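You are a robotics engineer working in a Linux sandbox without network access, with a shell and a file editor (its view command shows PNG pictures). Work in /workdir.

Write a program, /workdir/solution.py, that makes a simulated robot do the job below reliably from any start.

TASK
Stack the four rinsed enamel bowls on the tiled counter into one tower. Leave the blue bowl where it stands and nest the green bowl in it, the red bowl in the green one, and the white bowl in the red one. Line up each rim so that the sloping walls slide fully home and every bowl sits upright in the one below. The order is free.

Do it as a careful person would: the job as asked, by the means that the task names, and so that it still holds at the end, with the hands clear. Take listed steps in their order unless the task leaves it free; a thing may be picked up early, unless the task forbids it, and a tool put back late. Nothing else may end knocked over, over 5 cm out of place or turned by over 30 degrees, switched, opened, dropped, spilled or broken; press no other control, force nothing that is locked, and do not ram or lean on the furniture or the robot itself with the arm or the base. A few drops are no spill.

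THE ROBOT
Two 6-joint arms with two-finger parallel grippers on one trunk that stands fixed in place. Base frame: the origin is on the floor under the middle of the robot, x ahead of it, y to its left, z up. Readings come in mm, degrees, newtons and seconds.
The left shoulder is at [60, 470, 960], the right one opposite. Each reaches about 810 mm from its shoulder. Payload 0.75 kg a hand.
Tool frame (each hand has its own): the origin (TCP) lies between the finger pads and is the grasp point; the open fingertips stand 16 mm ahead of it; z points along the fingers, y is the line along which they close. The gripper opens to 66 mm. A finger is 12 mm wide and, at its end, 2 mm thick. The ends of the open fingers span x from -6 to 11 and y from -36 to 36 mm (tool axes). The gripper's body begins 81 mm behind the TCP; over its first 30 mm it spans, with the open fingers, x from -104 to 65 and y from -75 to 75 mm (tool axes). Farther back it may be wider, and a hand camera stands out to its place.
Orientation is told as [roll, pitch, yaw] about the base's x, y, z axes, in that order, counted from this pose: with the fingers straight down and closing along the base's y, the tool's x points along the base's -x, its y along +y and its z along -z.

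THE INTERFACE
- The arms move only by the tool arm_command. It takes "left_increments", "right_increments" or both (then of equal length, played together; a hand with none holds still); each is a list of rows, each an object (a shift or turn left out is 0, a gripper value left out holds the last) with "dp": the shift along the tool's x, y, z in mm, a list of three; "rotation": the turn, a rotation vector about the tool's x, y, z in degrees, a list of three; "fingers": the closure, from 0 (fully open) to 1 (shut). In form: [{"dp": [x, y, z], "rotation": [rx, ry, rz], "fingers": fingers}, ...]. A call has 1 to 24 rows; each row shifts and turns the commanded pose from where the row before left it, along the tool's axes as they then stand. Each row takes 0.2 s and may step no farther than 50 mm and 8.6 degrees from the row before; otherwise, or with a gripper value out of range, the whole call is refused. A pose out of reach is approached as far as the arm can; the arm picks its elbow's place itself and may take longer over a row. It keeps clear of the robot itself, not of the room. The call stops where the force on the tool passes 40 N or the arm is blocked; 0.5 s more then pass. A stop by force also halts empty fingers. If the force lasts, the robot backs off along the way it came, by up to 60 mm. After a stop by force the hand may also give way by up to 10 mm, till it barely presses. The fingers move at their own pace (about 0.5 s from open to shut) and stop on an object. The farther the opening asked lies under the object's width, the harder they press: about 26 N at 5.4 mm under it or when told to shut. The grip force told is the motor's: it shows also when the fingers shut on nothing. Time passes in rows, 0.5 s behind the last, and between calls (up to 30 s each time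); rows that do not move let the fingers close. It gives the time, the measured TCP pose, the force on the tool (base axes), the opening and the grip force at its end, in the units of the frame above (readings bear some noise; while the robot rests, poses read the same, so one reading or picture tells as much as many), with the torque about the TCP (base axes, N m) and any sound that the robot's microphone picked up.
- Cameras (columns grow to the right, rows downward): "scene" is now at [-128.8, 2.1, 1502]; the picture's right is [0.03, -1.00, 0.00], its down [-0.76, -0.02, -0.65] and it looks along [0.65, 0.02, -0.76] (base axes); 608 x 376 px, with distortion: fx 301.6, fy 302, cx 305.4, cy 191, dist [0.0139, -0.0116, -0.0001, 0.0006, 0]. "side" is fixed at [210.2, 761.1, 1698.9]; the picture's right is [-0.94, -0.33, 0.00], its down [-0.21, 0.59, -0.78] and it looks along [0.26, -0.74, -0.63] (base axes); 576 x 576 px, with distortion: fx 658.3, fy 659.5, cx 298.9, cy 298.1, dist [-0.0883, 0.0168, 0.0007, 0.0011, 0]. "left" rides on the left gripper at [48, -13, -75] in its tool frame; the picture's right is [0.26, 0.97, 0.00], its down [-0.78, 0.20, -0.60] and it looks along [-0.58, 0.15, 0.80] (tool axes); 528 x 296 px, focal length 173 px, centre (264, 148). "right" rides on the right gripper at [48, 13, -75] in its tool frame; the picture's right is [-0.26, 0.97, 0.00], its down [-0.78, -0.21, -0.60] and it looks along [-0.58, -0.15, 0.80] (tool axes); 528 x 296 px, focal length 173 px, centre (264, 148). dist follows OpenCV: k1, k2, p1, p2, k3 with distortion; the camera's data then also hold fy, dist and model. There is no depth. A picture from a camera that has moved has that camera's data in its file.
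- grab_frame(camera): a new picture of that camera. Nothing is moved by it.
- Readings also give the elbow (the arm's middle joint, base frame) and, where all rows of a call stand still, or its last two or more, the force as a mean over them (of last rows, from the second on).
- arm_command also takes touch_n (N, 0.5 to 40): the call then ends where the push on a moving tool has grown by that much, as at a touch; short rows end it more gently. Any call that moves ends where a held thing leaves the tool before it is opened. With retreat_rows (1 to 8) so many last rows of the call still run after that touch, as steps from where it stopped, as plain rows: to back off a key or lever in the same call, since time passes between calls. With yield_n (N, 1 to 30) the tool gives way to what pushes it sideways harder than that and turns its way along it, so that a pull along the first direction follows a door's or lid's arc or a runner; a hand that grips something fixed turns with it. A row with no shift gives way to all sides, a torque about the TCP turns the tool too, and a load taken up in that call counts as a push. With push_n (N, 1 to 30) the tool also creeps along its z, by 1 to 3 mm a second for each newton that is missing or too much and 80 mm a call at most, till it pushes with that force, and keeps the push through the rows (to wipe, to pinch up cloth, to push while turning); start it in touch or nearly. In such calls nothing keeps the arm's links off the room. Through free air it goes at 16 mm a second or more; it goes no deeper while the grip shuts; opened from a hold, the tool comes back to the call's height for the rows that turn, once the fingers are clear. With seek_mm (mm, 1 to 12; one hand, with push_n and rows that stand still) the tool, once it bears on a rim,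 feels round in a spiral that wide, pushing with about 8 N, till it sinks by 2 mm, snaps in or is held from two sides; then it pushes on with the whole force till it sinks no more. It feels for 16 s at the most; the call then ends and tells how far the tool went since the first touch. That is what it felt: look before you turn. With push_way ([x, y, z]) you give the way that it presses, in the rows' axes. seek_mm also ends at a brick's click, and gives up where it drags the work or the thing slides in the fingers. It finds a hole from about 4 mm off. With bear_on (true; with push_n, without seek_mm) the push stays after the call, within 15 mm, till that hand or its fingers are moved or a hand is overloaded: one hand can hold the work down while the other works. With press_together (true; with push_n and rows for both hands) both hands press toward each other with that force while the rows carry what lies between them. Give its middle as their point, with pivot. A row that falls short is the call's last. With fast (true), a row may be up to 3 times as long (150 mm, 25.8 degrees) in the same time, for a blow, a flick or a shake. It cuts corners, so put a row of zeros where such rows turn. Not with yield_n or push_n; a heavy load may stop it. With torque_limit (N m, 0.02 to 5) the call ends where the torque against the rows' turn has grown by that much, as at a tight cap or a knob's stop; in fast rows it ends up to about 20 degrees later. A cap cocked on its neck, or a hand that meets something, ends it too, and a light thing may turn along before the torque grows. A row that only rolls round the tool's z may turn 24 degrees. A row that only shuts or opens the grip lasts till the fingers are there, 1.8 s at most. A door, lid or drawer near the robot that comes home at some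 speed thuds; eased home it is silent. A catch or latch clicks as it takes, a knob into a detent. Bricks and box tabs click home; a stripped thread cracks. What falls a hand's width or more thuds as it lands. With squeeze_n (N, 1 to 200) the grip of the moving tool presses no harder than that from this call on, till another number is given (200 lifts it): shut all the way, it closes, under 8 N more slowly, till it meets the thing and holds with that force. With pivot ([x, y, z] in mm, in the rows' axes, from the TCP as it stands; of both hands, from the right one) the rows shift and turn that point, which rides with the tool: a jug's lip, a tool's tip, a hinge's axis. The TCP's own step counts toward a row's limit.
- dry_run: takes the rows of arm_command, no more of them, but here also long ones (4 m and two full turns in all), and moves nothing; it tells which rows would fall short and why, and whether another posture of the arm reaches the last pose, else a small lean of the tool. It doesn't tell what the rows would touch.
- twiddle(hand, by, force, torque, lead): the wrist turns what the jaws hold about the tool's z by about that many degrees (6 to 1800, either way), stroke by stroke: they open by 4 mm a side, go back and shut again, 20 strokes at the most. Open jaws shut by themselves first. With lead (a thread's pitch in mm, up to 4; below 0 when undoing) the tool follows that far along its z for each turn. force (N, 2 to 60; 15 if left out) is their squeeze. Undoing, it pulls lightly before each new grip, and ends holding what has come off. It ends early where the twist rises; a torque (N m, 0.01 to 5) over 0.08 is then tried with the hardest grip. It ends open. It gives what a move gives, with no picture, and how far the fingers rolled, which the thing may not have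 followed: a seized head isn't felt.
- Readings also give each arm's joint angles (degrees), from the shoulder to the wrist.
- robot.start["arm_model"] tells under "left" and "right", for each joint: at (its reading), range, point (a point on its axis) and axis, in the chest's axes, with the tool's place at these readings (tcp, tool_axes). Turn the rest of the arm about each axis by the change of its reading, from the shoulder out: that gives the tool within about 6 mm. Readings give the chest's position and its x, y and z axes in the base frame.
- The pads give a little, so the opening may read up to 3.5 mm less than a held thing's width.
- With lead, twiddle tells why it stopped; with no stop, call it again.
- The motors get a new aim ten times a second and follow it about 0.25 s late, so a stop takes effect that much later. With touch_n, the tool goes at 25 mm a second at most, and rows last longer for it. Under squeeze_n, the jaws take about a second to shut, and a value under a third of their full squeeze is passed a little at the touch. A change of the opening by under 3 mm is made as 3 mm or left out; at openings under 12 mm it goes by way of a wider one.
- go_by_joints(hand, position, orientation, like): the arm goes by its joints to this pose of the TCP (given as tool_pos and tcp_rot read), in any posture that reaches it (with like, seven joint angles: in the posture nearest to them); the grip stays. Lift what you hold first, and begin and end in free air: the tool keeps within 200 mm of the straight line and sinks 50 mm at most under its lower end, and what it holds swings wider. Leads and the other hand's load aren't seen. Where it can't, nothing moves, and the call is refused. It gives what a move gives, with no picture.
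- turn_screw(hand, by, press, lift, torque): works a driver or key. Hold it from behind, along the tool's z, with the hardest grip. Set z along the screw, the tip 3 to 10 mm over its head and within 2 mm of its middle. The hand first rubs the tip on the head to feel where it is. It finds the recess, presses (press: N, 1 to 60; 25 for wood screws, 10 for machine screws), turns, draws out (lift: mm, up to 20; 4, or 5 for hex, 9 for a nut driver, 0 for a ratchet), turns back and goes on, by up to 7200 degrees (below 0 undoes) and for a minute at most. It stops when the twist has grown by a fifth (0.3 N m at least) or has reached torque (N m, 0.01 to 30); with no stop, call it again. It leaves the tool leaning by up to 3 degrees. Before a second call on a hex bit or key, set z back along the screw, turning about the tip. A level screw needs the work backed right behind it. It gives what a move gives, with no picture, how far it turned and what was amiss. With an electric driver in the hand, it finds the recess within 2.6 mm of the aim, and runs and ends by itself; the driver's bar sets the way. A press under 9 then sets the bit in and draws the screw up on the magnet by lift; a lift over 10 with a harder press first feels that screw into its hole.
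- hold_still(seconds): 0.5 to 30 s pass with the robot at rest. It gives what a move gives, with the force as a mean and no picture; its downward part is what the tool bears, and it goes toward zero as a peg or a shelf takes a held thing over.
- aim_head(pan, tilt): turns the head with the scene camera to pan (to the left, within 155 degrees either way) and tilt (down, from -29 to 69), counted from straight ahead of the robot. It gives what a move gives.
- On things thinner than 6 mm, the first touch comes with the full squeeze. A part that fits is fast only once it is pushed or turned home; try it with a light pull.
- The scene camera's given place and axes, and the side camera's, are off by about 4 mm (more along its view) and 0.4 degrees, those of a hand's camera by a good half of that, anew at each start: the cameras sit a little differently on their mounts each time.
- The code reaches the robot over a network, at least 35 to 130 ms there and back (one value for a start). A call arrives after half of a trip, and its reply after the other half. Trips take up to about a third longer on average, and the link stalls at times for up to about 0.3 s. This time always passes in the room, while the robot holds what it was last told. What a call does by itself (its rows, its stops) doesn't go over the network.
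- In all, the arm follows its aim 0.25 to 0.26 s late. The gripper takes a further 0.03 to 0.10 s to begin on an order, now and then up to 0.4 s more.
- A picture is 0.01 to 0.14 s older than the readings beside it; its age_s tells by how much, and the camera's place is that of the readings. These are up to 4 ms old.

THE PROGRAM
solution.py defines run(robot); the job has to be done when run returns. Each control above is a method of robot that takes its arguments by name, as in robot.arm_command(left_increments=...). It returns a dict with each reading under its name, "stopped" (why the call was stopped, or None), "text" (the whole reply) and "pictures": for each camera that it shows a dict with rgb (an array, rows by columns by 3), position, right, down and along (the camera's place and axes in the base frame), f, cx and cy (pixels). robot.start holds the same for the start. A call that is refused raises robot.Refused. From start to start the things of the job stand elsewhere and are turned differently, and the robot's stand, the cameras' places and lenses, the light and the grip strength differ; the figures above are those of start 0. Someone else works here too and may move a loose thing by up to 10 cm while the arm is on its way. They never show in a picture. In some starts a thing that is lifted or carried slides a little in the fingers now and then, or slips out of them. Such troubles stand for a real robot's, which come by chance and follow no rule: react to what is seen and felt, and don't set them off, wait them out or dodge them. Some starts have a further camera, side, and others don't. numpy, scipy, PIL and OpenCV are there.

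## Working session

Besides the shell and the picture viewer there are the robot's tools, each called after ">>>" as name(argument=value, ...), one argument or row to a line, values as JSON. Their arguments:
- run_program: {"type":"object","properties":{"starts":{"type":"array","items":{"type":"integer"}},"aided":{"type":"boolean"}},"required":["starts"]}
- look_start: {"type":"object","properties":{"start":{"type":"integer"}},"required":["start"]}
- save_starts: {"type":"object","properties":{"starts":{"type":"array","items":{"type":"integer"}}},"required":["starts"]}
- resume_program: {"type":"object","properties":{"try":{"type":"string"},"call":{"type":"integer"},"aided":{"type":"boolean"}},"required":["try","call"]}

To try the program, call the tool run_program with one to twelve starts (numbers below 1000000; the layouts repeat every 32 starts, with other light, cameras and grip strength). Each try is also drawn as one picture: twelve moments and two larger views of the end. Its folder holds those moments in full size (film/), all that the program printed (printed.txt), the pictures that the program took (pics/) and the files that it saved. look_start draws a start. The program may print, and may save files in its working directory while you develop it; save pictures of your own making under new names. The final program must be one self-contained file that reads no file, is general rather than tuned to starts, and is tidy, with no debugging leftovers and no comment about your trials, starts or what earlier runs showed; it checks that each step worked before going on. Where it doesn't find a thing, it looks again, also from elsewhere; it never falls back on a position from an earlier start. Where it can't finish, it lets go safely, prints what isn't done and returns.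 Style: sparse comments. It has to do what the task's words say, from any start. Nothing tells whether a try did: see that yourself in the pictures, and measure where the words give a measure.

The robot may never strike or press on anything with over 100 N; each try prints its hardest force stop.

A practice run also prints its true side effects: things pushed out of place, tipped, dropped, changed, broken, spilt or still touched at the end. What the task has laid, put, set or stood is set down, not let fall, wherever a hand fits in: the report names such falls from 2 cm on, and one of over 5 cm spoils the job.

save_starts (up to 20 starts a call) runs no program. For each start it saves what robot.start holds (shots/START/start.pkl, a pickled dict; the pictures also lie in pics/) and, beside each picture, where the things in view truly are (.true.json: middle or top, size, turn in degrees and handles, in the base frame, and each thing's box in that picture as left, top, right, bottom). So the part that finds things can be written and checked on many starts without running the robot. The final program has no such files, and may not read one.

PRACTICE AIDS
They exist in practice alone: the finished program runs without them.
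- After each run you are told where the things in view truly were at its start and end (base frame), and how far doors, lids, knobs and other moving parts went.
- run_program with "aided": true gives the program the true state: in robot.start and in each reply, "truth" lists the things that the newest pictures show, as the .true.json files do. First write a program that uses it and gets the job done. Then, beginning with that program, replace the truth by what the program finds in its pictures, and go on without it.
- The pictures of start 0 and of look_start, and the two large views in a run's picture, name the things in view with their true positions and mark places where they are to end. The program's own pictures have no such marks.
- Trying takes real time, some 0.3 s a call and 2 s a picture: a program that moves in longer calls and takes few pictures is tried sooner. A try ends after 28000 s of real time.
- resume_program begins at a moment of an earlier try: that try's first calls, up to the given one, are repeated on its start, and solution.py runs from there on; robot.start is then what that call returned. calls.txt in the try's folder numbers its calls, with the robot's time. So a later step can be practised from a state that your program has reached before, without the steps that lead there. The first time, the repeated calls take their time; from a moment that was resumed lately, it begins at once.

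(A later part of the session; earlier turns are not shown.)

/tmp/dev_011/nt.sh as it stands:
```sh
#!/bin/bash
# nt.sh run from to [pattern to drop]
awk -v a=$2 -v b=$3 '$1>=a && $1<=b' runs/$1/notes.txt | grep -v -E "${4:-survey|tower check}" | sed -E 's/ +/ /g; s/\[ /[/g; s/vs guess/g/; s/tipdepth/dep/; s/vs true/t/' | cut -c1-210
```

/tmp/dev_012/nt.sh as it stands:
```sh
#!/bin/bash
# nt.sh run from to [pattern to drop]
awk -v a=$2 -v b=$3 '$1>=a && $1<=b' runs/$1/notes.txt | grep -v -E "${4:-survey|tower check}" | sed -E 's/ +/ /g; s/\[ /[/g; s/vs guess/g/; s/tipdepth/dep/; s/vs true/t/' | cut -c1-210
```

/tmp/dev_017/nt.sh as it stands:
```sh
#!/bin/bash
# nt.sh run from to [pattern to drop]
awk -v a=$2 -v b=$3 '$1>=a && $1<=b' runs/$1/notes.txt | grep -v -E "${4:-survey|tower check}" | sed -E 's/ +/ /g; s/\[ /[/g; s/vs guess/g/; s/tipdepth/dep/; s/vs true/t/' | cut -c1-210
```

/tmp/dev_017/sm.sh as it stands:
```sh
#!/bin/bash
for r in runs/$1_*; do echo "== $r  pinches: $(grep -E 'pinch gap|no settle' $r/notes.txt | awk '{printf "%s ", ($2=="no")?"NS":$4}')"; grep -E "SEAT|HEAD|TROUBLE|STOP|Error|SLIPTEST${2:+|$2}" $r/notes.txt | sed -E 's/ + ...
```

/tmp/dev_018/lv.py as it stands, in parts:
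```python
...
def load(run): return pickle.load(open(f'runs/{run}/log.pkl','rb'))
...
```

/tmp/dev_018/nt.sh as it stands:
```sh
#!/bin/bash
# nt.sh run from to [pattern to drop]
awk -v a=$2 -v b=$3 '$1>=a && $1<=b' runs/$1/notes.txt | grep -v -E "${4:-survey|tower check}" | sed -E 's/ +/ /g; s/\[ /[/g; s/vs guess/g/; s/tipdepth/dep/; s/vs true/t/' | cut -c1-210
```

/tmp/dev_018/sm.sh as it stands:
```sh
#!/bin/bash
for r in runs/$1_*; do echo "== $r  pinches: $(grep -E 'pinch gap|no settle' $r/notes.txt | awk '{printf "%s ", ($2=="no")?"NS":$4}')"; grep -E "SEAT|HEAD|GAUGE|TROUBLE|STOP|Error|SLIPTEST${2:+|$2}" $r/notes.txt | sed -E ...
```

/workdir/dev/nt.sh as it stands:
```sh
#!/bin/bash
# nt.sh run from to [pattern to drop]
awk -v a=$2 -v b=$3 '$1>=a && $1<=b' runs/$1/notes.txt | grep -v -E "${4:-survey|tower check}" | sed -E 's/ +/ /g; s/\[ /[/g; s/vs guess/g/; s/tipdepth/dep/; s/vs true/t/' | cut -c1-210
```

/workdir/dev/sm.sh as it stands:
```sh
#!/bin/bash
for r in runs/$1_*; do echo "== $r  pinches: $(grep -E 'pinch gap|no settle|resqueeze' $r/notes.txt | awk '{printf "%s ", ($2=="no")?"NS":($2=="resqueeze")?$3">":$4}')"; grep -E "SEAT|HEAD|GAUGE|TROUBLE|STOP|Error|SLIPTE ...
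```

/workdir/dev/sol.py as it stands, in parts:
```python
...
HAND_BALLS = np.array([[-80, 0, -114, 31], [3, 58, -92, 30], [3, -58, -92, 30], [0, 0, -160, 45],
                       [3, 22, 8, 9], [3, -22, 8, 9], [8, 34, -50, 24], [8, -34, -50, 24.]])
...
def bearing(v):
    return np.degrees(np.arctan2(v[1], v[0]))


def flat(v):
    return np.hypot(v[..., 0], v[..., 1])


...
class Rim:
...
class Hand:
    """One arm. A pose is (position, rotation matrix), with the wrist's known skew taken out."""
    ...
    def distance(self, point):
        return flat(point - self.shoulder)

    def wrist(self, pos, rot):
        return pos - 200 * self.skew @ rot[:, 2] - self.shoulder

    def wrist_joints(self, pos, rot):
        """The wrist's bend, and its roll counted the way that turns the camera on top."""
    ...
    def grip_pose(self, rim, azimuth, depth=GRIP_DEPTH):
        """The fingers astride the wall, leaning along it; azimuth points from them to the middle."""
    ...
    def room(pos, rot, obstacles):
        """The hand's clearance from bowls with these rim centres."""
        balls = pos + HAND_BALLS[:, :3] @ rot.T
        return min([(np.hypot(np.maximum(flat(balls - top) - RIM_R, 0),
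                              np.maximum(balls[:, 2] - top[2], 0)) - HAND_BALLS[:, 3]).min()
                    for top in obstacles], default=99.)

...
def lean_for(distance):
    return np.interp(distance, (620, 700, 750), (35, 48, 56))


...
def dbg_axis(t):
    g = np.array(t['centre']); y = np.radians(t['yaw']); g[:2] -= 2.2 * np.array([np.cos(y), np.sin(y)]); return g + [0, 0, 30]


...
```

```bash
cd /workdir && dev/sm.sh 021 'RESEAT|PLAN' | awk '/== /{p=($0~/start8[23]/)} p' | sed -E 's/give \[[^]]*\]//' | cut -c1-170; dev/nt.sh 021_start82 0 60 'stage' | cut -c1-150
```

```text
== runs/021_start82  pinches: 5.5 3.1 3.4 3.4 4.8 3.1 3.4 3.1 
 9.0 PLAN green right lean 35 dist 558 relay [478. -100. 981.] 
 45.0 PLAN green left lean 49 dist 661 relay None 
 67.5 SEAT green az -86 [-3.5 -0.6 -0.4] tilt 2.7 [-0.4 2.7]   TRUE (563,47,981 t0 y33) (563,47,996 t0 y33)
 80.8 GAUGE green 22 rise 0.0 tilt 2.1 [-0.3 2.1] TRUE (563,47,981 t0 y33) (563,47,996 t0 y33)
 85.7 PLAN red left lean 43 dist 659 relay None 
109.9 SEAT red az -86 [1.6 3.2 4.8] tilt 0.6 [-0.6 -0. ]   TRUE (565,49,981 t1 y35) (565,50,997 t1 y35) (564,51,1012 t1 y35)
122.3 GAUGE red 35 rise 0.6 tilt 0.4 [0.4 -0.1] TRUE (565,49,981 t0 y35) (565,49,996 t0 y35) (565,50,1011 t0 y35)
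127.0 PLAN white right lean 35 dist 561 relay [478. -96. 981.] 
165.8 PLAN white left lean 50 dist 662 relay None 
179.7 TROUBLE the tower was moved
193.3 PLAN white left lean 50 dist 658 relay None 
218.6 SEAT white az -86 [-2.3 1.3 3.5] tilt 0.5 [-0.4 0.3]   TRUE (597,105,981 t0 y34) (597,105,996 t0 y34) (597,106,1011 t0 y34) (597,105,1026 t0 y34)
231.3 GAUGE white 65 rise 2.4 tilt 1.1 [0.8 0.8] TRUE (597,105,981 t0 y34) (597,105,996 t0 y34) (597,105,1011 t0 y34) (597,105,1026 t0 y34)
== runs/021_start83  pinches: 8.4 5.2 3.1 9.4 8.8 5.2 4.9 8.0 9.1 8.0 4.5 4.5 7.3 9.1 8.8 6.6 3.8 6.6 7.3 8.0 11.5 12.9 9.8 3.5 
 9.2 PLAN green right lean 52 dist 720 relay None 
 49.9 SEAT green az 86 [1.9 -0.8 15. ] tilt 3.3 [-1. -3.1]   TRUE (610,-13,981 t1 y32) (610,-12,1011 t3 y6)
 58.2 SEAT green az 106 [-1.2 -2.9 18.2] tilt 4.9 [-1.9 -4.5]   TRUE (604,-14,981 t0 y5) (604,-13,1011 t4 y28)
 67.3 SEAT green az 78 [4. -1.9 -1.9] tilt 1.2 [-0.1 -1.1]   TRUE (611,-15,981 t0 y39) (611,-15,996 t1 y39)
 80.5 GAUGE green 20 rise -0.5 tilt 1.5 [-0.1 -1.5] TRUE (611,-15,981 t0 y39) (611,-15,996 t0 y39)
 85.6 PLAN red left lean 55 dist 734 relay None 
146.1 TROUBLE no firm grip on the red bowl
150.1 PLAN red left lean 55 dist 733 relay None 
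211.9 TROUBLE no firm grip on the red bowl
216.1 PLAN red left lean 55 dist 733 relay None 
251.4 SEAT red az -87 [2.7 1.5 9. ] tilt 6.8 [-6.3 2.6]   TRUE (612,-12,981 t1 y36) (612,-11,996 t1 y36) (614,-14,1019 t8 y33)
257.8 SEAT red az -87 [1.8 2.7 10. ] tilt 6.1 [-5.3 3. ]   TRUE (612,-11,982 t1 y37) (612,-10,997 t2 y37) (613,-12,1019 t7 y34)
264.7 SEAT red az -87 [1.9 3.1 11.6] tilt 6.0 [-4.8 3.6]   TRUE (613,-10,982 t2 y36) (612,-9,997 t2 y36) (613,-12,1020 t7 y35)
278.5 GAUGE red 65 rise 4.3 tilt 3.3 [-3.2 -0.6] TRUE (614,4,981 t0 y2) (614,4,996 t0 y2) (615,5,1014 t4 y2)
282.6 RESEAT left 1 52
368.9 TROUBLE no firm grip on the red bowl
377.7 GAUGE red 80 rise -0.0 tilt 0.3 [0.2 -0.3] TRUE (577,-20,981 t0 y35) (577,-21,996 t0 y35) (577,-21,1011 t1 y35)
382.8 PLAN white right lean 49 dist 694 relay None 
410.9 SEAT white az 75 [1.1 -3.1 2.7] tilt 3.2 [-3. -1.1]   TRUE (579,-21,982 t2 y37) (579,-22,997 t2 y37) (578,-23,1012 t3 y37) (579,-23,1029 t4 y37)
417.6 SEAT white az 75 [2.9 -0.5 2.1] tilt 0.3 [-0.3 0.1]   TRUE (580,-20,982 t2 y36) (580,-20,997 t2 y36) (580,-21,1012 t2 y36) (579,-21,1028 t1 y36)
430.3 GAUGE white 94 rise 1.6 tilt 0.9 [-0.9 0.2] TRUE (579,-20,981 t0 y36) (579,-21,996 t0 y36) (579,-21,1011 t0 y36) (579,-21,1026 t0 y36)
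 9.0 survey blue [567.6 46.8 981. ] 0.73
 9.0 survey green [504.2 -209. 981. ] 0.88
 9.0 survey red [572.4 261.8 981. ] 0.91
 9.0 survey white [644.6 -467.1 981. ] 0.72
 9.0 PLAN green right lean 35 dist 558 relay [478. -100. 981.] front 432.0
 13.2 look 1 green g [-0.3 3.9 -1.3] n [1. -0.8] sup 77 dep -56.6 gap 40.1 | t [1.9 2.9 -1.3] tilt 0 yaw 15.0
 15.0 look 2 green g [0.7 -2.2 -0.2] n [-0.1 -1. ] sup 83 dep 4.7 gap 40.1 | t [3.8 -0.2 -2.1] tilt 0 yaw 15.0
 16.1 grip green az 76 miss [-0.2 3.8 -0.1] d 403 J [-25. 35.9 -114.6]
 17.3 pinch gap 5.5
 21.4 look 3 green g [7.4 7.2 0.2] n [0.5 0.2] sup 88 dep -52.1 gap 40.6 | t [2. 1.5 -3. ] tilt 0 yaw 8.0
 23.2 look 4 green g [0.2 -0.5 0.3] n [-0.2 -0.2] sup 82 dep 5.0 gap 40.6 | t [2.8 1.3 -2.4] tilt 0 yaw 8.0
 24.3 grip green az 90 miss [1.1 0.3 -0.5] d 416 J [-3.1 31.3 -149.1]
 25.6 pinch gap 3.1
 26.8 look 5 green g [-3.4 3.4 -1.6] n [2.2 0.5] sup 46 dep 12.5 gap 3.1 | t [4.8 3.2 -3.6] tilt 2 yaw 12.0
 26.8 tower check 0.00
 28.8 look 7 green g [-1.3 -0.9 1.4] n [0.5 0.4] sup 43 dep 14.5 gap 3.1 | t [2.7 1.1 -1.3] tilt 1 yaw 10.0
 30.1 look 8 green g [-0.3 -0.3 0.8] n [1.7 1.5] sup 40 dep 15.7 gap 3.1 | t [3.4 1.9 -1.8] tilt 2 yaw 9.0
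 31.2 look 9 green g [-0.1 0.1 -0.4] n [0.8 0.4] sup 53 dep 15.8 gap 3.1 | t [1.9 0.8 -1. ] tilt 0 yaw 9.0
 31.2 tower check 0.00
 37.1 set down lag [1.3 -0.1 13.2] -1.2105324584083519
 45.0 survey blue [567.6 46.8 981. ] 0.73
 45.0 survey green [488.8 -93. 981. ] 0.91
 45.0 survey red [572.4 261.8 981. ] 0.91
 45.0 survey white [645.4 -467.5 981. ] 0.72
 45.0 PLAN green left lean 49 dist 661 relay None front 432.0
 48.8 look 12 blue g [1.9 -2.7 4. ] n [-0.1 0.7] sup 79 dep -59.6 gap 66.0 | t [-1.9 -5. 4. ] tilt 0 yaw 7.0
 52.0 look 13 green g [-5.9 -2.3 6.8] n [0.7 0.5] sup 77 dep -36.5 gap 40.1 | t [-2.2 -2.4 6.8] tilt 0 yaw 10.0
 53.8 look 14 green g [0.1 -0.1 0.6] n [0.4 0.5] sup 76 dep 3.5 gap 40.1 | t [-1.5 -2.2 6.5] tilt 0 yaw 10.0
 54.8 grip green az -113 miss [1.2 1.5 0.2] d 544 J [-25.6 34. -128.6]
 56.1 pinch gap 3.4
 57.0 look 15 green g [-0.1 -1. -4. ] n [-0.5 -3.3] sup 50 dep 12.0 gap 3.1 | t [-1.1 -4.5 5.5] tilt 4 yaw 7.0
 57.0 tower check 0.00
 58.4 look 17 green g [-0.5 -0.2 -0.6] n [-0.7 -0.6] sup 48 dep 11.6 gap 3.1 | t [-1.5 -2.6 5.5] tilt 2 yaw 8.0
```

```bash
cd /workdir && dev/nt.sh 021_start82 160 200 'xxxx' | cut -c1-150; python - <<'EOF'
import pickle,numpy as np
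L=pickle.load(open('runs/021_start82/log.pkl','rb'))
for i in range(35,58):
    print(i,L[i]['cam'],'%.1f'%L[i]['state']['clock'],[(t['centre'],t['yaw']) for t in L[i]['truth'] if 'bowl' in t['name'] and 'centre' in t and t['centre'][1]>0][:1], np.round(L[i]['state']['left_tool_pos']))
EOF
```

```text
165.8 survey white [491.3 -97.4 981. ] 0.97
165.8 survey red [569.6 47.8 1011. ] 0.96
165.8 PLAN white left lean 50 dist 662 relay None front 432.0
169.5 look 48 red g [-6. -2.5 4.9] n [0.3 1.6] sup 80 dep -58.8 gap 66.0 | t [-1.6 -4.3 4.9] tilt 0 yaw 35.0
172.8 look 49 white g [-3. -0.2 6.1] n [0. 0.] sup 66 dep -36.9 gap 40.1 | t [-1.8 -1.7 6.1] tilt 0 yaw 9.0
174.5 look 50 white g [0.7 0.7 -0.9] n [0.5 0.6] sup 79 dep -4.3 gap 39.6 | t [-1.1 -1.1 5.1] tilt 0 yaw 9.0
177.2 grip white az -111 miss [0.4 1.6 -1.4] d 544 J [-29. 33.4 -122.6]
178.8 pinch gap 3.4
179.7 look 51 white g [0.1 2.3 -0.4] n [-0.5 -3.6] sup 51 dep 18.0 gap 3.1 | t [-2.8 -2. 6.1] tilt 4 yaw 9.0
179.7 tower check 0.44
179.7 TROUBLE the tower was moved
180.9 stage 45 lag [-0.6 2.1 -20.4] off [-0.6 1.9 22. ] [-10.0, 13.6, -7.1] d 555 J [-22.7 39.4 -130. ]
182.1 stage 18 lag [0.7 3.1 -5.7] off [1.3 1.2 10.8] [2.4, -1.6, 5.4] d 555 J [-25.9 38.9 -128.6]
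183.4 stage 2 lag [3.3 1.8 8.7] off [2.9 -1.4 -2.3] [6.8, -8.9, 13.4] d 549 J [-29.3 34.4 -124. ]
184.2 set down lag [3.7 1.4 13.7] -2.1120270756071022
193.3 survey white [494.8 -97.4 981. ] 0.97
193.3 survey red [607.1 104.5 1011. ] 0.96
193.3 PLAN white left lean 50 dist 658 relay None front 432.0
197.1 look 54 red g [-8. -3.7 4. ] n [-0.1 1.6] sup 79 dep -61.2 gap 65.5 | t [-1. -3.7 4. ] tilt 0 yaw 33.0
35 left 122.3 [([567.0, 49.0, 966.0], -5.0)] [ 556.  121. 1090.]
36 scene 127.0 [([567.0, 49.0, 966.0], -5.0)] [ 277.  548. 1149.]
37 right 131.1 [([567.0, 49.0, 966.0], -5.0)] [ 277.  548. 1150.]
38 right 133.0 [([567.0, 49.0, 966.0], -5.0)] [ 277.  548. 1150.]
39 right 139.6 [([567.0, 49.0, 966.0], -5.0)] [ 276.  548. 1150.]
40 right 141.4 [([567.0, 49.0, 966.0], -5.0)] [ 276.  548. 1150.]
41 right 144.7 [([567.0, 49.0, 966.0], -5.0)] [ 276.  548. 1150.]
42 scene 144.7 [([567.0, 49.0, 966.0], -5.0)] [ 276.  548. 1150.]
43 right 149.7 [([567.0, 49.0, 966.0], -5.0)] [ 276.  548. 1150.]
44 right 151.2 [([567.0, 49.0, 966.0], -5.0)] [ 276.  548. 1150.]
45 right 152.4 [([567.0, 49.0, 966.0], -5.0)] [ 276.  548. 1150.]
46 scene 152.4 [([567.0, 49.0, 966.0], -5.0)] [ 276.  548. 1150.]
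47 scene 165.8 [([567.0, 49.0, 966.0], -5.0)] [ 276.  548. 1151.]
48 left 169.5 [([567.0, 49.0, 966.0], -5.0)] [ 558.  117. 1085.]
49 left 172.8 [([567.0, 49.0, 966.0], -5.0)] [ 509.  -29. 1036.]
50 left 174.5 [([569.0, 57.0, 980.0], -7.0)] [ 504.  -34. 1002.]
51 left 179.7 [([603.0, 105.0, 966.0], -7.0)] [ 510.  -27. 1000.]
52 scene 179.7 [([603.0, 105.0, 966.0], -7.0)] [ 510.  -27. 1000.]
53 scene 193.3 [([603.0, 105.0, 966.0], -7.0)] [ 278.  547. 1149.]
54 left 197.1 [([603.0, 105.0, 966.0], -7.0)] [ 590.  175. 1086.]
55 left 200.7 [([603.0, 105.0, 966.0], -7.0)] [ 514.  -29. 1038.]
56 left 202.4 [([603.0, 105.0, 966.0], -7.0)] [514. -29. 992.]
57 left 206.4 [([603.0, 105.0, 966.0], -7.0)] [ 511.  -31. 1004.]
```

```bash
cd /workdir && python - <<'EOF'
import pickle,numpy as np,sys
from PIL import Image
sys.path.insert(0,'dev'); import sol
L=pickle.load(open('runs/021_start82/log.pkl','rb'))
for i in (49,50,51):
    s=L[i]['state']
    print(i,[(t['centre'],t['tilt']) for t in L[i]['truth'] if 'bowl' in t['name'] and 'centre' in t], s['left_tool_pos'], s['left_tcp_rot'], s['left_force'], s['left_elbow'])
    rot=sol.Rotation.from_euler('xyz',s['left_tcp_rot'],degrees=True).as_matrix()*[-1,1,-1]
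    rot=L[i]['skew'].T@rot; pos=np.array(s['left_tool_pos'])
    top=np.array([565,49,1011.])+[-1.6,-4.3,4.9]
    balls=pos+sol.HAND_BALLS[:,:3]@rot.T
    print('  clear',np.hypot(np.maximum(sol.flat(balls-top)-75,0),np.maximum(balls[:,2]-top[2],0))-sol.HAND_BALLS[:,3])
    print('  tower centre in tool',rot.T@(top-pos))
ims=[Image.fromarray(np.array(L[i]['pic']['rgb'],np.uint8)) for i in (49,50,47,52)]
W=Image.new('RGB',(1216,680))
for k,im in enumerate(ims): W.paste(im,(608*(k%2),300*(k//2)))
W.save('v.png')
EOF
```

```text
49 [([567.0, 49.0, 966.0], 0), ([563.0, 49.0, 981.0], 0), ([492.0, -97.0, 951.0], 0), ([565.0, 47.0, 951.0], 0)] [508.6, -29.1, 1036.3] [20.3, 48.2, 174.7] [-3.4, 5.2, 1.9] [195.1, 292.0, 1169.0]
  clear [ 83.8  97.3  42.  104.5  33.9   4.1  59.7  27.1]
  tower centre in tool [ 14.8 -90.7  20.5]
50 [([569.0, 57.0, 980.0], 29), ([561.0, 50.0, 992.0], 29), ([492.0, -97.0, 951.0], 0), ([571.0, 61.0, 965.0], 29)] [504.3, -33.5, 1001.8] [21.9, 48.8, 175.1] [-0.1, -3.1, 6.9] [194.0, 289.9, 1167.9]
  clear [83.  79.1 10.  79.7 33.9 -8.2 41.9 -7.8]
  tower centre in tool [ 43.1 -89.1  -1.7]
51 [([603.0, 105.0, 966.0], 0), ([598.0, 104.0, 981.0], 0), ([493.0, -92.0, 965.0], 4), ([601.0, 103.0, 951.0], 0)] [509.7, -26.8, 999.8] [19.1, 46.1, 173.7] [-7.5, 9.0, -7.4] [200.1, 289.0, 1163.0]
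  clear [77.3 72.4 10.3 77.3 25.3 -9.  34.3 -7.6]
  tower centre in tool [ 40.7 -81.2  -2.5]
```

View /workdir/v.png

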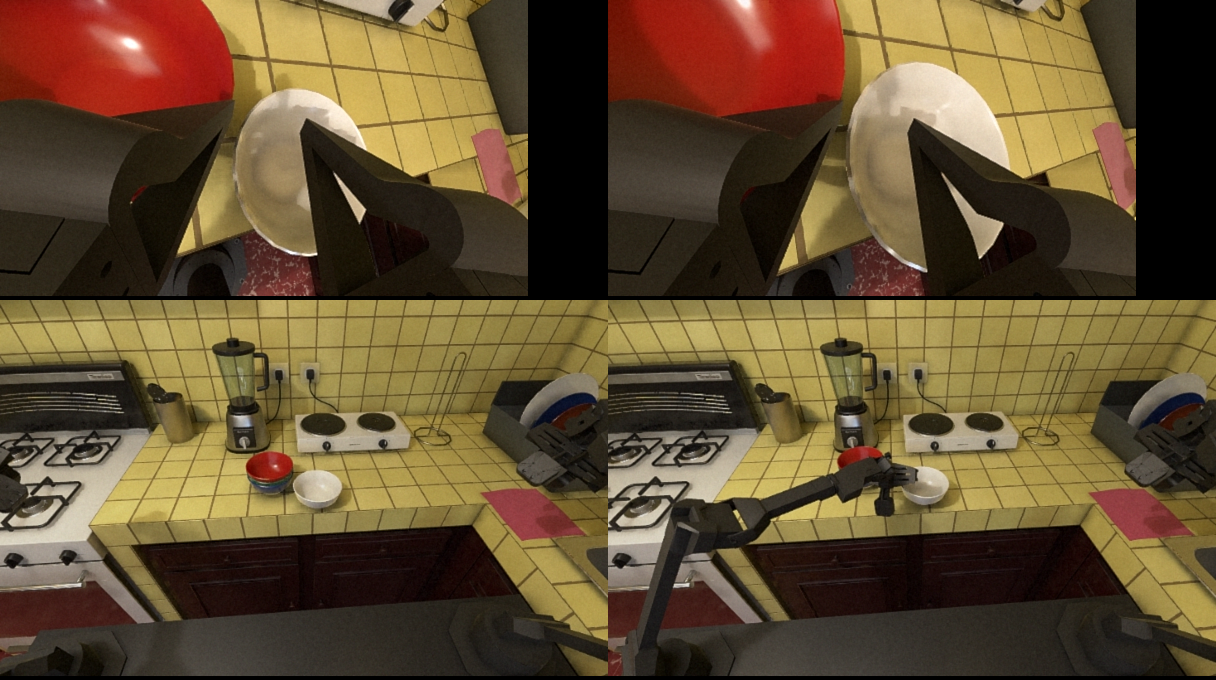

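```bash
cd /workdir && dev/nt.sh 021_start83 258 380 'survey|tower check|stage' | grep -E "SEAT|grip|pinch|dep -?[0-9]\.|dep 1" | cut -c1-150 | head -24; python - <<'EOF'
import re,glob,numpy as np
D=[]
for f in sorted(glob.glob('runs/01[5-9]_*/notes.txt')+glob.glob('runs/02*/notes.txt')):
    L=open(f).read().split('\n'); lean=None
    for i,l in enumerate(L):
        m=re.search(r'PLAN \w+ (\w+) lean (\d+)',l)
        if m: lean=int(m.group(2))
        if 'pinch gap' in l and float(l.split()[-1])<4.2:
            d=[float(re.search(r'tipdepth (\S+)',k).group(1)) for k in L[i+1:i+6] if 'tipdepth' in k]
            if d and lean: D.append((lean,np.median(d)))
D=np.array(D)
for lo,hi in((30,42),(42,49),(49,60)):
    S=D[(D[:,0]>=lo)&(D[:,0]<hi),1]; print(lo,hi,len(S),np.percentile(S,[5,25,50,75,95]))
EOF
```

```text
264.7 look 63 red g [-0. 0.1 -0.1] n [-4.8 3.6] sup 61 dep 15.8 gap 3.1 | t [-1.1 4. -7.1] tilt 7 yaw 35.0
264.7 SEAT red az -87 [1.9 3.1 11.6] tilt 6.0 [-4.8 3.6] give [-2.2 1.3] lag [5.7 2.6 21.1] [8.5, -6.9, 14.4] TRUE (613,-10,982 t2 y36) (612,-9,997 t2
282.6 RESEAT left 1 52
291.4 look 68 red g [1.1 -0.4 0.2] n [-3. -0.4] sup 62 dep 3.5 gap 39.9 | t [2. 0.7 -8.6] tilt 4 yaw 2.0
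292.4 grip red az -88 miss [-1.4 -1. 0. ] d 558 J [-44.9 42.7 -104.3]
298.2 pinch gap 6.6
305.2 look 70 red g [0.7 -0.4 -0.2] n [0. 0.5] sup 60 dep -1.3 gap 39.9 | t [2.6 0.2 -5.7] tilt 0 yaw 28.0
306.3 grip red az -102 miss [1.3 0.6 -0.6] d 556 J [-24.2 33.6 -130.2]
312.0 pinch gap 7.3
318.2 look 72 red g [2.7 -1.7 -0.6] n [0.8 1. ] sup 56 dep 1.8 gap 40.2 | t [5.2 -1.1 -5.6] tilt 0 yaw 18.0
319.2 grip red az -111 miss [0.4 4.1 -0.9] d 555 J [-7.7 29.6 -151.1]
325.0 pinch gap 8.0
332.3 look 74 red g [1. 0.4 -0. ] n [0.9 0.2] sup 66 dep 0.1 gap 39.9 | t [2.2 1.1 -8.5] tilt 0 yaw 9.0
333.3 grip red az -85 miss [1.4 -0.1 0.2] d 559 J [-42.6 48.3 -102.2]
339.1 pinch gap 11.5
345.7 look 76 red g [1. -0.1 -0.2] n [0.3 0.4] sup 65 dep -1.0 gap 39.5 | t [3.2 0.6 -6.2] tilt 0 yaw 6.0
346.8 grip red az -100 miss [1. -0.1 -0.2] d 554 J [-29. 35.7 -123.2]
352.6 pinch gap 12.9
358.6 look 78 red g [1.2 -0.5 0.3] n [0.6 0.5] sup 61 dep 2.6 gap 39.9 | t [3.6 -0.1 -4.3] tilt 0 yaw 2.0
360.5 grip red az -112 miss [-0.7 0.4 0.1] d 557 J [-7.5 30.7 -151.4]
366.2 pinch gap 9.8
368.9 TROUBLE no firm grip on the red bowl
30 42 65 [10.68 12.05 13.7  14.75 16.8 ]
42 49 86 [ 8.85   12.1625 13.425  14.975  17.6375]
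49 60 81 [10.1  11.4  12.85 14.5  16.6 ]
```

```bash
cd /workdir && cat > dev/t_clear.py <<'EOF'
import pickle,glob,numpy as np,sys
sys.path.insert(0,'dev'); import sol
res=[]
for f in sorted(glob.glob('runs/*/log.pkl')):
    if not any(f.startswith('runs/'+p) for p in sys.argv[1:]): continue
    L=pickle.load(open(f,'rb')); worst=(99,)
    for i,l in enumerate(L):
        if l.get('rim') is None or 'skew' not in l: continue
        side=l['cam']; s=l['state']
        rot=sol.Rotation.from_euler('xyz',s[side+'_tcp_rot'],degrees=True).as_matrix()*[-1,1,-1]
        rot=l['skew'].T@rot; pos=np.array(s[side+'_tool_pos']); c=l['rim'][0]
        if not 25<s[side+'_finger_gap']<45 or (pos+rot@sol.FINGERTIP-c)[2]>8: continue
        T=[sol.dbg_axis(t) for t in l['truth'] if 'bowl' in t['name'] and 'centre' in t]
        if not T: continue
        me=min(T,key=lambda t:np.linalg.norm(t-c))
        if np.linalg.norm(me-c)>35: continue
        O=[t+c-me for t in T if sol.flat(t-me)>100]
        if not O: continue
        pos=pos-sol.UP*(13+(pos+rot@sol.FINGERTIP-c)[2])
        r=sol.Hand.room(pos,rot,O)
        if r<worst[0]: worst=(r,i,l['colour'],side,min(sol.flat(o-c) for o in O))
    if worst[0]<22: res.append((f[5:-8],)+worst)
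for r in sorted(res,key=lambda r:r[1]): print('%s clear %.0f look %d %s %s dist %.0f'%r)
EOF
python dev/t_clear.py 015 016 017 018 019 02
```

```text
021_start82 clear -19 look 50 white left dist 164
020_start65 clear -8 look 25 red right dist 157
020_start70 clear -5 look 66 white left dist 161
020_start69 clear -4 look 52 white left dist 155
017_start18 clear -3 look 50 white left dist 167
018_start6 clear -3 look 104 white left dist 161
021_start86 clear 3 look 16 green left dist 165
016_start6 clear 3 look 18 green left dist 169
015_start6 clear 3 look 10 green left dist 169
019_start38 clear 5 look 15 green left dist 203
019_start33 clear 6 look 30 red right dist 167
017_start19 clear 7 look 27 red right dist 165
015_start14 clear 13 look 38 white left dist 172
016_start5 clear 13 look 12 green left dist 167
021_start102 clear 17 look 17 green left dist 202
```

```bash
cd /workdir && python -c "
import pickle
s=pickle.load(open(sorted(__import__('glob').glob('shots/*/start.pkl'))[0],'rb'))
print([j['range'] for j in s['arm_model']['left']['joints']] if 'joints' in s['arm_model']['left'] else s['arm_model']['left'].keys())"
cat > dev/t_relay.py <<'EOF'
import numpy as np,sys
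sys.path.insert(0,'dev'); import sol
from sol import *
class R: start={s+k:v for s in('left','right') for k,v in(('_tcp_rot',[0,0,0]),('_tool_pos',[0,0,0]))}
H={s:Hand(R,s) for s in('left','right')}
LAY={1:(594,-34,435,'right',(2,)),2:(617,25,435,'left',(1,3)),5:(606,30,435,'left',(1,3)),6:(635,29,485,'left',(1,3)),13:(631,86,435,'left',(1,3)),17:(641,76,435,'left',(1,3)),18:(571,49,435,'left',(1,3)),22:(657,60,485,'left',(1,3))}
def window(h,spot,top,level):
    h.lean=lean_for(max(h.distance(spot),h.distance(top)+5*level))
    f=bearing(spot-h.shoulder); n=0
    for az in f+h.way*np.arange(-90,41,2.):
        pos,rot=h.grip_pose(Rim(spot),az); b,r=h.wrist_joints(pos,rot)
        n+=2*(h.room(pos,rot,[top])>3 and np.linalg.norm(h.wrist(pos,rot))<566 and r<155)
    return n
for k,(x,y,front,side,levels) in LAY.items():
    h=H[side]; g=H['left' if side=='right' else 'right']; level=levels[-1]
    top=np.array([x,y,981+15*(level-1.)])
    ys=np.arange(-40,-161,-15)*(1 if side=='left' else -1)
    print('layout',k,'direct %.0f'%g.distance(top),'taker %.0f'%h.distance(top),'level',level,' ys',ys)
    for dx in (46,62):
        print('    dx',dx,' '.join('%3d(%3d,%3d)'%(window(h,s,top,level),flat(s-top),h.distance(s)) for s in (np.array([front+dx,yy,981.]) for yy in ys)))
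EOF
python dev/t_relay.py
```

```text
dict_keys(['at', 'range', 'point', 'axis', 'slides', 'tcp', 'tool_axes'])
layout 1 direct 734 taker 689 level 2  ys [ 40  55  70  85 100 115 130 145 160]
    dx 46  42(135,661)  36(143,672)  32(153,684)  30(164,696)  30(175,708)  26(187,720)  24(199,732)   8(211,745)   0(224,757)
    dx 62  28(122,671)  24(131,683)  18(142,694)  14(153,706)  14(165,718)  16(177,730)   8(190,742)   0(203,754)   0(216,766)
layout 2 direct 745 taker 713 level 3  ys [ -40  -55  -70  -85 -100 -115 -130 -145 -160]
    dx 46  58(150,661)  54(157,672)  50(165,684)  48(174,696)  42(184,708)  34(195,720)  28(206,732)   8(217,745)   0(229,757)
    dx 62  44(136,671)  38(144,683)  34(153,694)  30(162,706)  30(173,718)  24(184,730)  16(196,742)   0(208,754)   0(220,766)
layout 5 direct 740 taker 701 level 3  ys [ -40  -55  -70  -85 -100 -115 -130 -145 -160]
    dx 46  50(143,661)  46(151,672)  42(160,684)  40(169,696)  34(180,708)  30(191,720)  26(203,732)   8(215,745)   0(227,757)
    dx 62  38(129,671)  32(138,683)  28(147,694)  24(158,706)  24(169,718)  20(181,730)  12(193,742)   0(206,754)   0(219,766)
layout 6 direct 761 taker 725 level 3  ys [ -40  -55  -70  -85 -100 -115 -130 -145 -160]
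    dx 46  28(124,694)  22(133,705)  16(143,716)  12(154,727)   6(165,739)   0(177,751)   0(189,762)   0(202,774)   0(215,786)
    dx 62  16(111,705)   8(121,716)   0(132,727)   0(144,738)   0(156,749)   0(168,761)   0(181,772)   0(194,784)   0(208,796)
layout 13 direct 797 taker 688 level 3  ys [ -40  -55  -70  -85 -100 -115 -130 -145 -160]
    dx 46  58(195,661)  54(205,672)  48(216,684)  44(227,696)  38(238,708)  32(250,720)  28(262,732)   8(275,745)   0(288,757)
    dx 62  54(183,671)  50(194,683)  44(205,694)  38(217,706)  34(229,718)  28(241,730)  16(254,742)   0(267,754)   0(280,766)
layout 17 direct 797 taker 702 level 3  ys [ -40  -55  -70  -85 -100 -115 -130 -145 -160]
    dx 46  58(197,661)  54(206,672)  50(216,684)  44(226,696)  38(237,708)  32(249,720)  28(260,732)   8(272,745)   0(285,757)
    dx 62  54(184,671)  50(194,683)  46(205,694)  40(216,706)  34(227,718)  28(239,730)  16(251,742)   0(263,754)   0(276,766)
layout 18 direct 728 taker 662 level 3  ys [ -40  -55  -70  -85 -100 -115 -130 -145 -160]
    dx 46  26(126,661)  20(137,672)  18(149,684)  18(161,696)  20(174,708)  16(187,720)  14(200,732)   4(213,745)   0(227,757)
    dx 62  12(115,671)   8(127,683)   4(140,694)   2(153,706)   6(166,718)   6(179,730)   0(193,742)   0(207,754)   0(221,766)
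layout 22 direct 798 taker 724 level 3  ys [ -40  -55  -70  -85 -100 -115 -130 -145 -160]
    dx 46  44(160,694)  44(170,705)  38(181,716)  32(192,727)  20(203,739)   0(215,751)   0(227,762)   0(240,774)   0(253,786)
    dx 62  30(148,705)  26(159,716)  26(170,727)  20(182,738)   0(194,749)   0(206,761)   0(219,772)   0(232,784)   0(245,796)
```

```bash
cd /workdir && python -c "
import pickle,glob
s=pickle.load(open(sorted(glob.glob('shots/*/start.pkl'))[0],'rb'))
print(s['arm_model']['left']['range'])"; grep -h RESEAT runs/*/notes.txt | awk '{print $3,$4}' | sort | uniq -c; grep -l -E "RESEAT (right 1|left -1)" runs/*/notes.txt; dev/sm.sh 021 'RESEAT|PLAN' | awk '/== /{p=($0~/start102/)} p' | sed -E 's/give \[[^]]*\]//' | cut -c1-170
```

```text
[[-175.0, 175.0], [-104.0, 70.0], [0.0, 0.0], [2.0, 178.0], [-175.0, 175.0], [-105.0, 126.0], [-175.0, 175.0]]
      1 left -1
      8 left 1
      5 right -1
runs/015_start6/notes.txt
== runs/021_start102  pinches: 3.7 3.2 3.2 4.8 3.2 3.9 
 9.1 PLAN green right lean 56 dist 744 relay None 
 34.2 SEAT green az 100 [-7.7 -4.9 12.8] tilt 15.2 [-12.2 -8.7]   TRUE (627,26,983 t4 y22) (630,27,1006 t14 y24)
 41.0 SEAT green az 100 [-8.9 -5.1 12.3] tilt 14.1 [-10.5 -9.2]   TRUE (626,26,982 t3 y23) (629,28,1006 t13 y23)
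 47.5 SEAT green az 100 [-10.8 -4.1 12.4] tilt 13.7 [-10.8 -8.2]   TRUE (625,26,982 t2 y23) (627,29,1005 t13 y23)
 60.6 GAUGE green 14 rise 1.9 tilt 7.9 [-5.8 -5.4] TRUE (626,27,981 t0 y23) (628,28,1000 t6 y23)
 64.7 RESEAT left 1 45
 83.1 SEAT green az -92 [3.8 1. -0.4] tilt 1.3 [-0.1 -1.3]   TRUE (625,30,981 t1 y30) (625,31,996 t0 y30)
 96.2 GAUGE green 21 rise -1.3 tilt 1.5 [-0.7 -1.3] TRUE (625,30,981 t0 y29) (625,31,996 t0 y29)
101.2 PLAN red left lean 51 dist 710 relay None 
125.2 SEAT red az -92 [3.7 0.1 2.4] tilt 0.3 [-0.1 0.2]   TRUE (626,32,981 t0 y30) (625,32,996 t0 y30) (626,32,1011 t0 y30)
138.3 GAUGE red 34 rise 0.2 tilt 0.7 [0.4 -0.5] TRUE (626,32,981 t0 y30) (626,32,996 t0 y30) (626,32,1011 t0 y30)
143.4 PLAN white right lean 56 dist 748 relay None 
181.2 SEAT white az 106 [-8.7 -5.9 13. ] tilt 16.1 [-12.9 -9.3]   TRUE (624,30,985 t7 y29) (622,29,1001 t7 y29) (621,27,1016 t8 y29) (622,27,1037 t16 y30)
188.5 SEAT white az 106 [-12.8 -7.4 11.4] tilt 13.5 [-10.5 -8.3]   TRUE (621,28,985 t7 y29) (619,27,1001 t7 y29) (618,25,1016 t8 y29) (618,25,1035 t14 y29)
195.5 SEAT white az 106 [-12.2 -8. 11.9] tilt 13.6 [-10.2 -8.8]   TRUE (620,28,985 t7 y29) (619,27,1000 t7 y29) (618,25,1015 t7 y29) (619,25,1035 t14 y29)
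208.5 GAUGE white 51 rise 8.3 tilt 6.3 [-2.2 -5.9] TRUE (621,28,981 t0 y23) (621,28,996 t0 y23) (621,29,1011 t0 y23) (622,30,1030 t6 y22)
212.3 RESEAT left 1 52
234.0 SEAT white az -77 [2.1 1.6 18.5] tilt 4.0 [-2.8 2.8]   TRUE (623,27,982 t3 y26) (623,28,998 t3 y26) (623,29,1013 t3 y26) (623,29,1044 t5 y3)
242.7 SEAT white az -97 [-0.7 1.2 5.4] tilt 1.3 [-1.2 0.7]   TRUE (617,28,981 t1 y25) (617,28,996 t1 y25) (617,29,1011 t1 y25) (617,28,1027 t1 y25)
255.3 GAUGE white 60 rise 1.3 tilt 0.1 [-0.1 -0.1] TRUE (617,28,981 t0 y25) (618,28,996 t0 y25) (618,28,1011 t0 y25) (618,28,1026 t0 y25)
```

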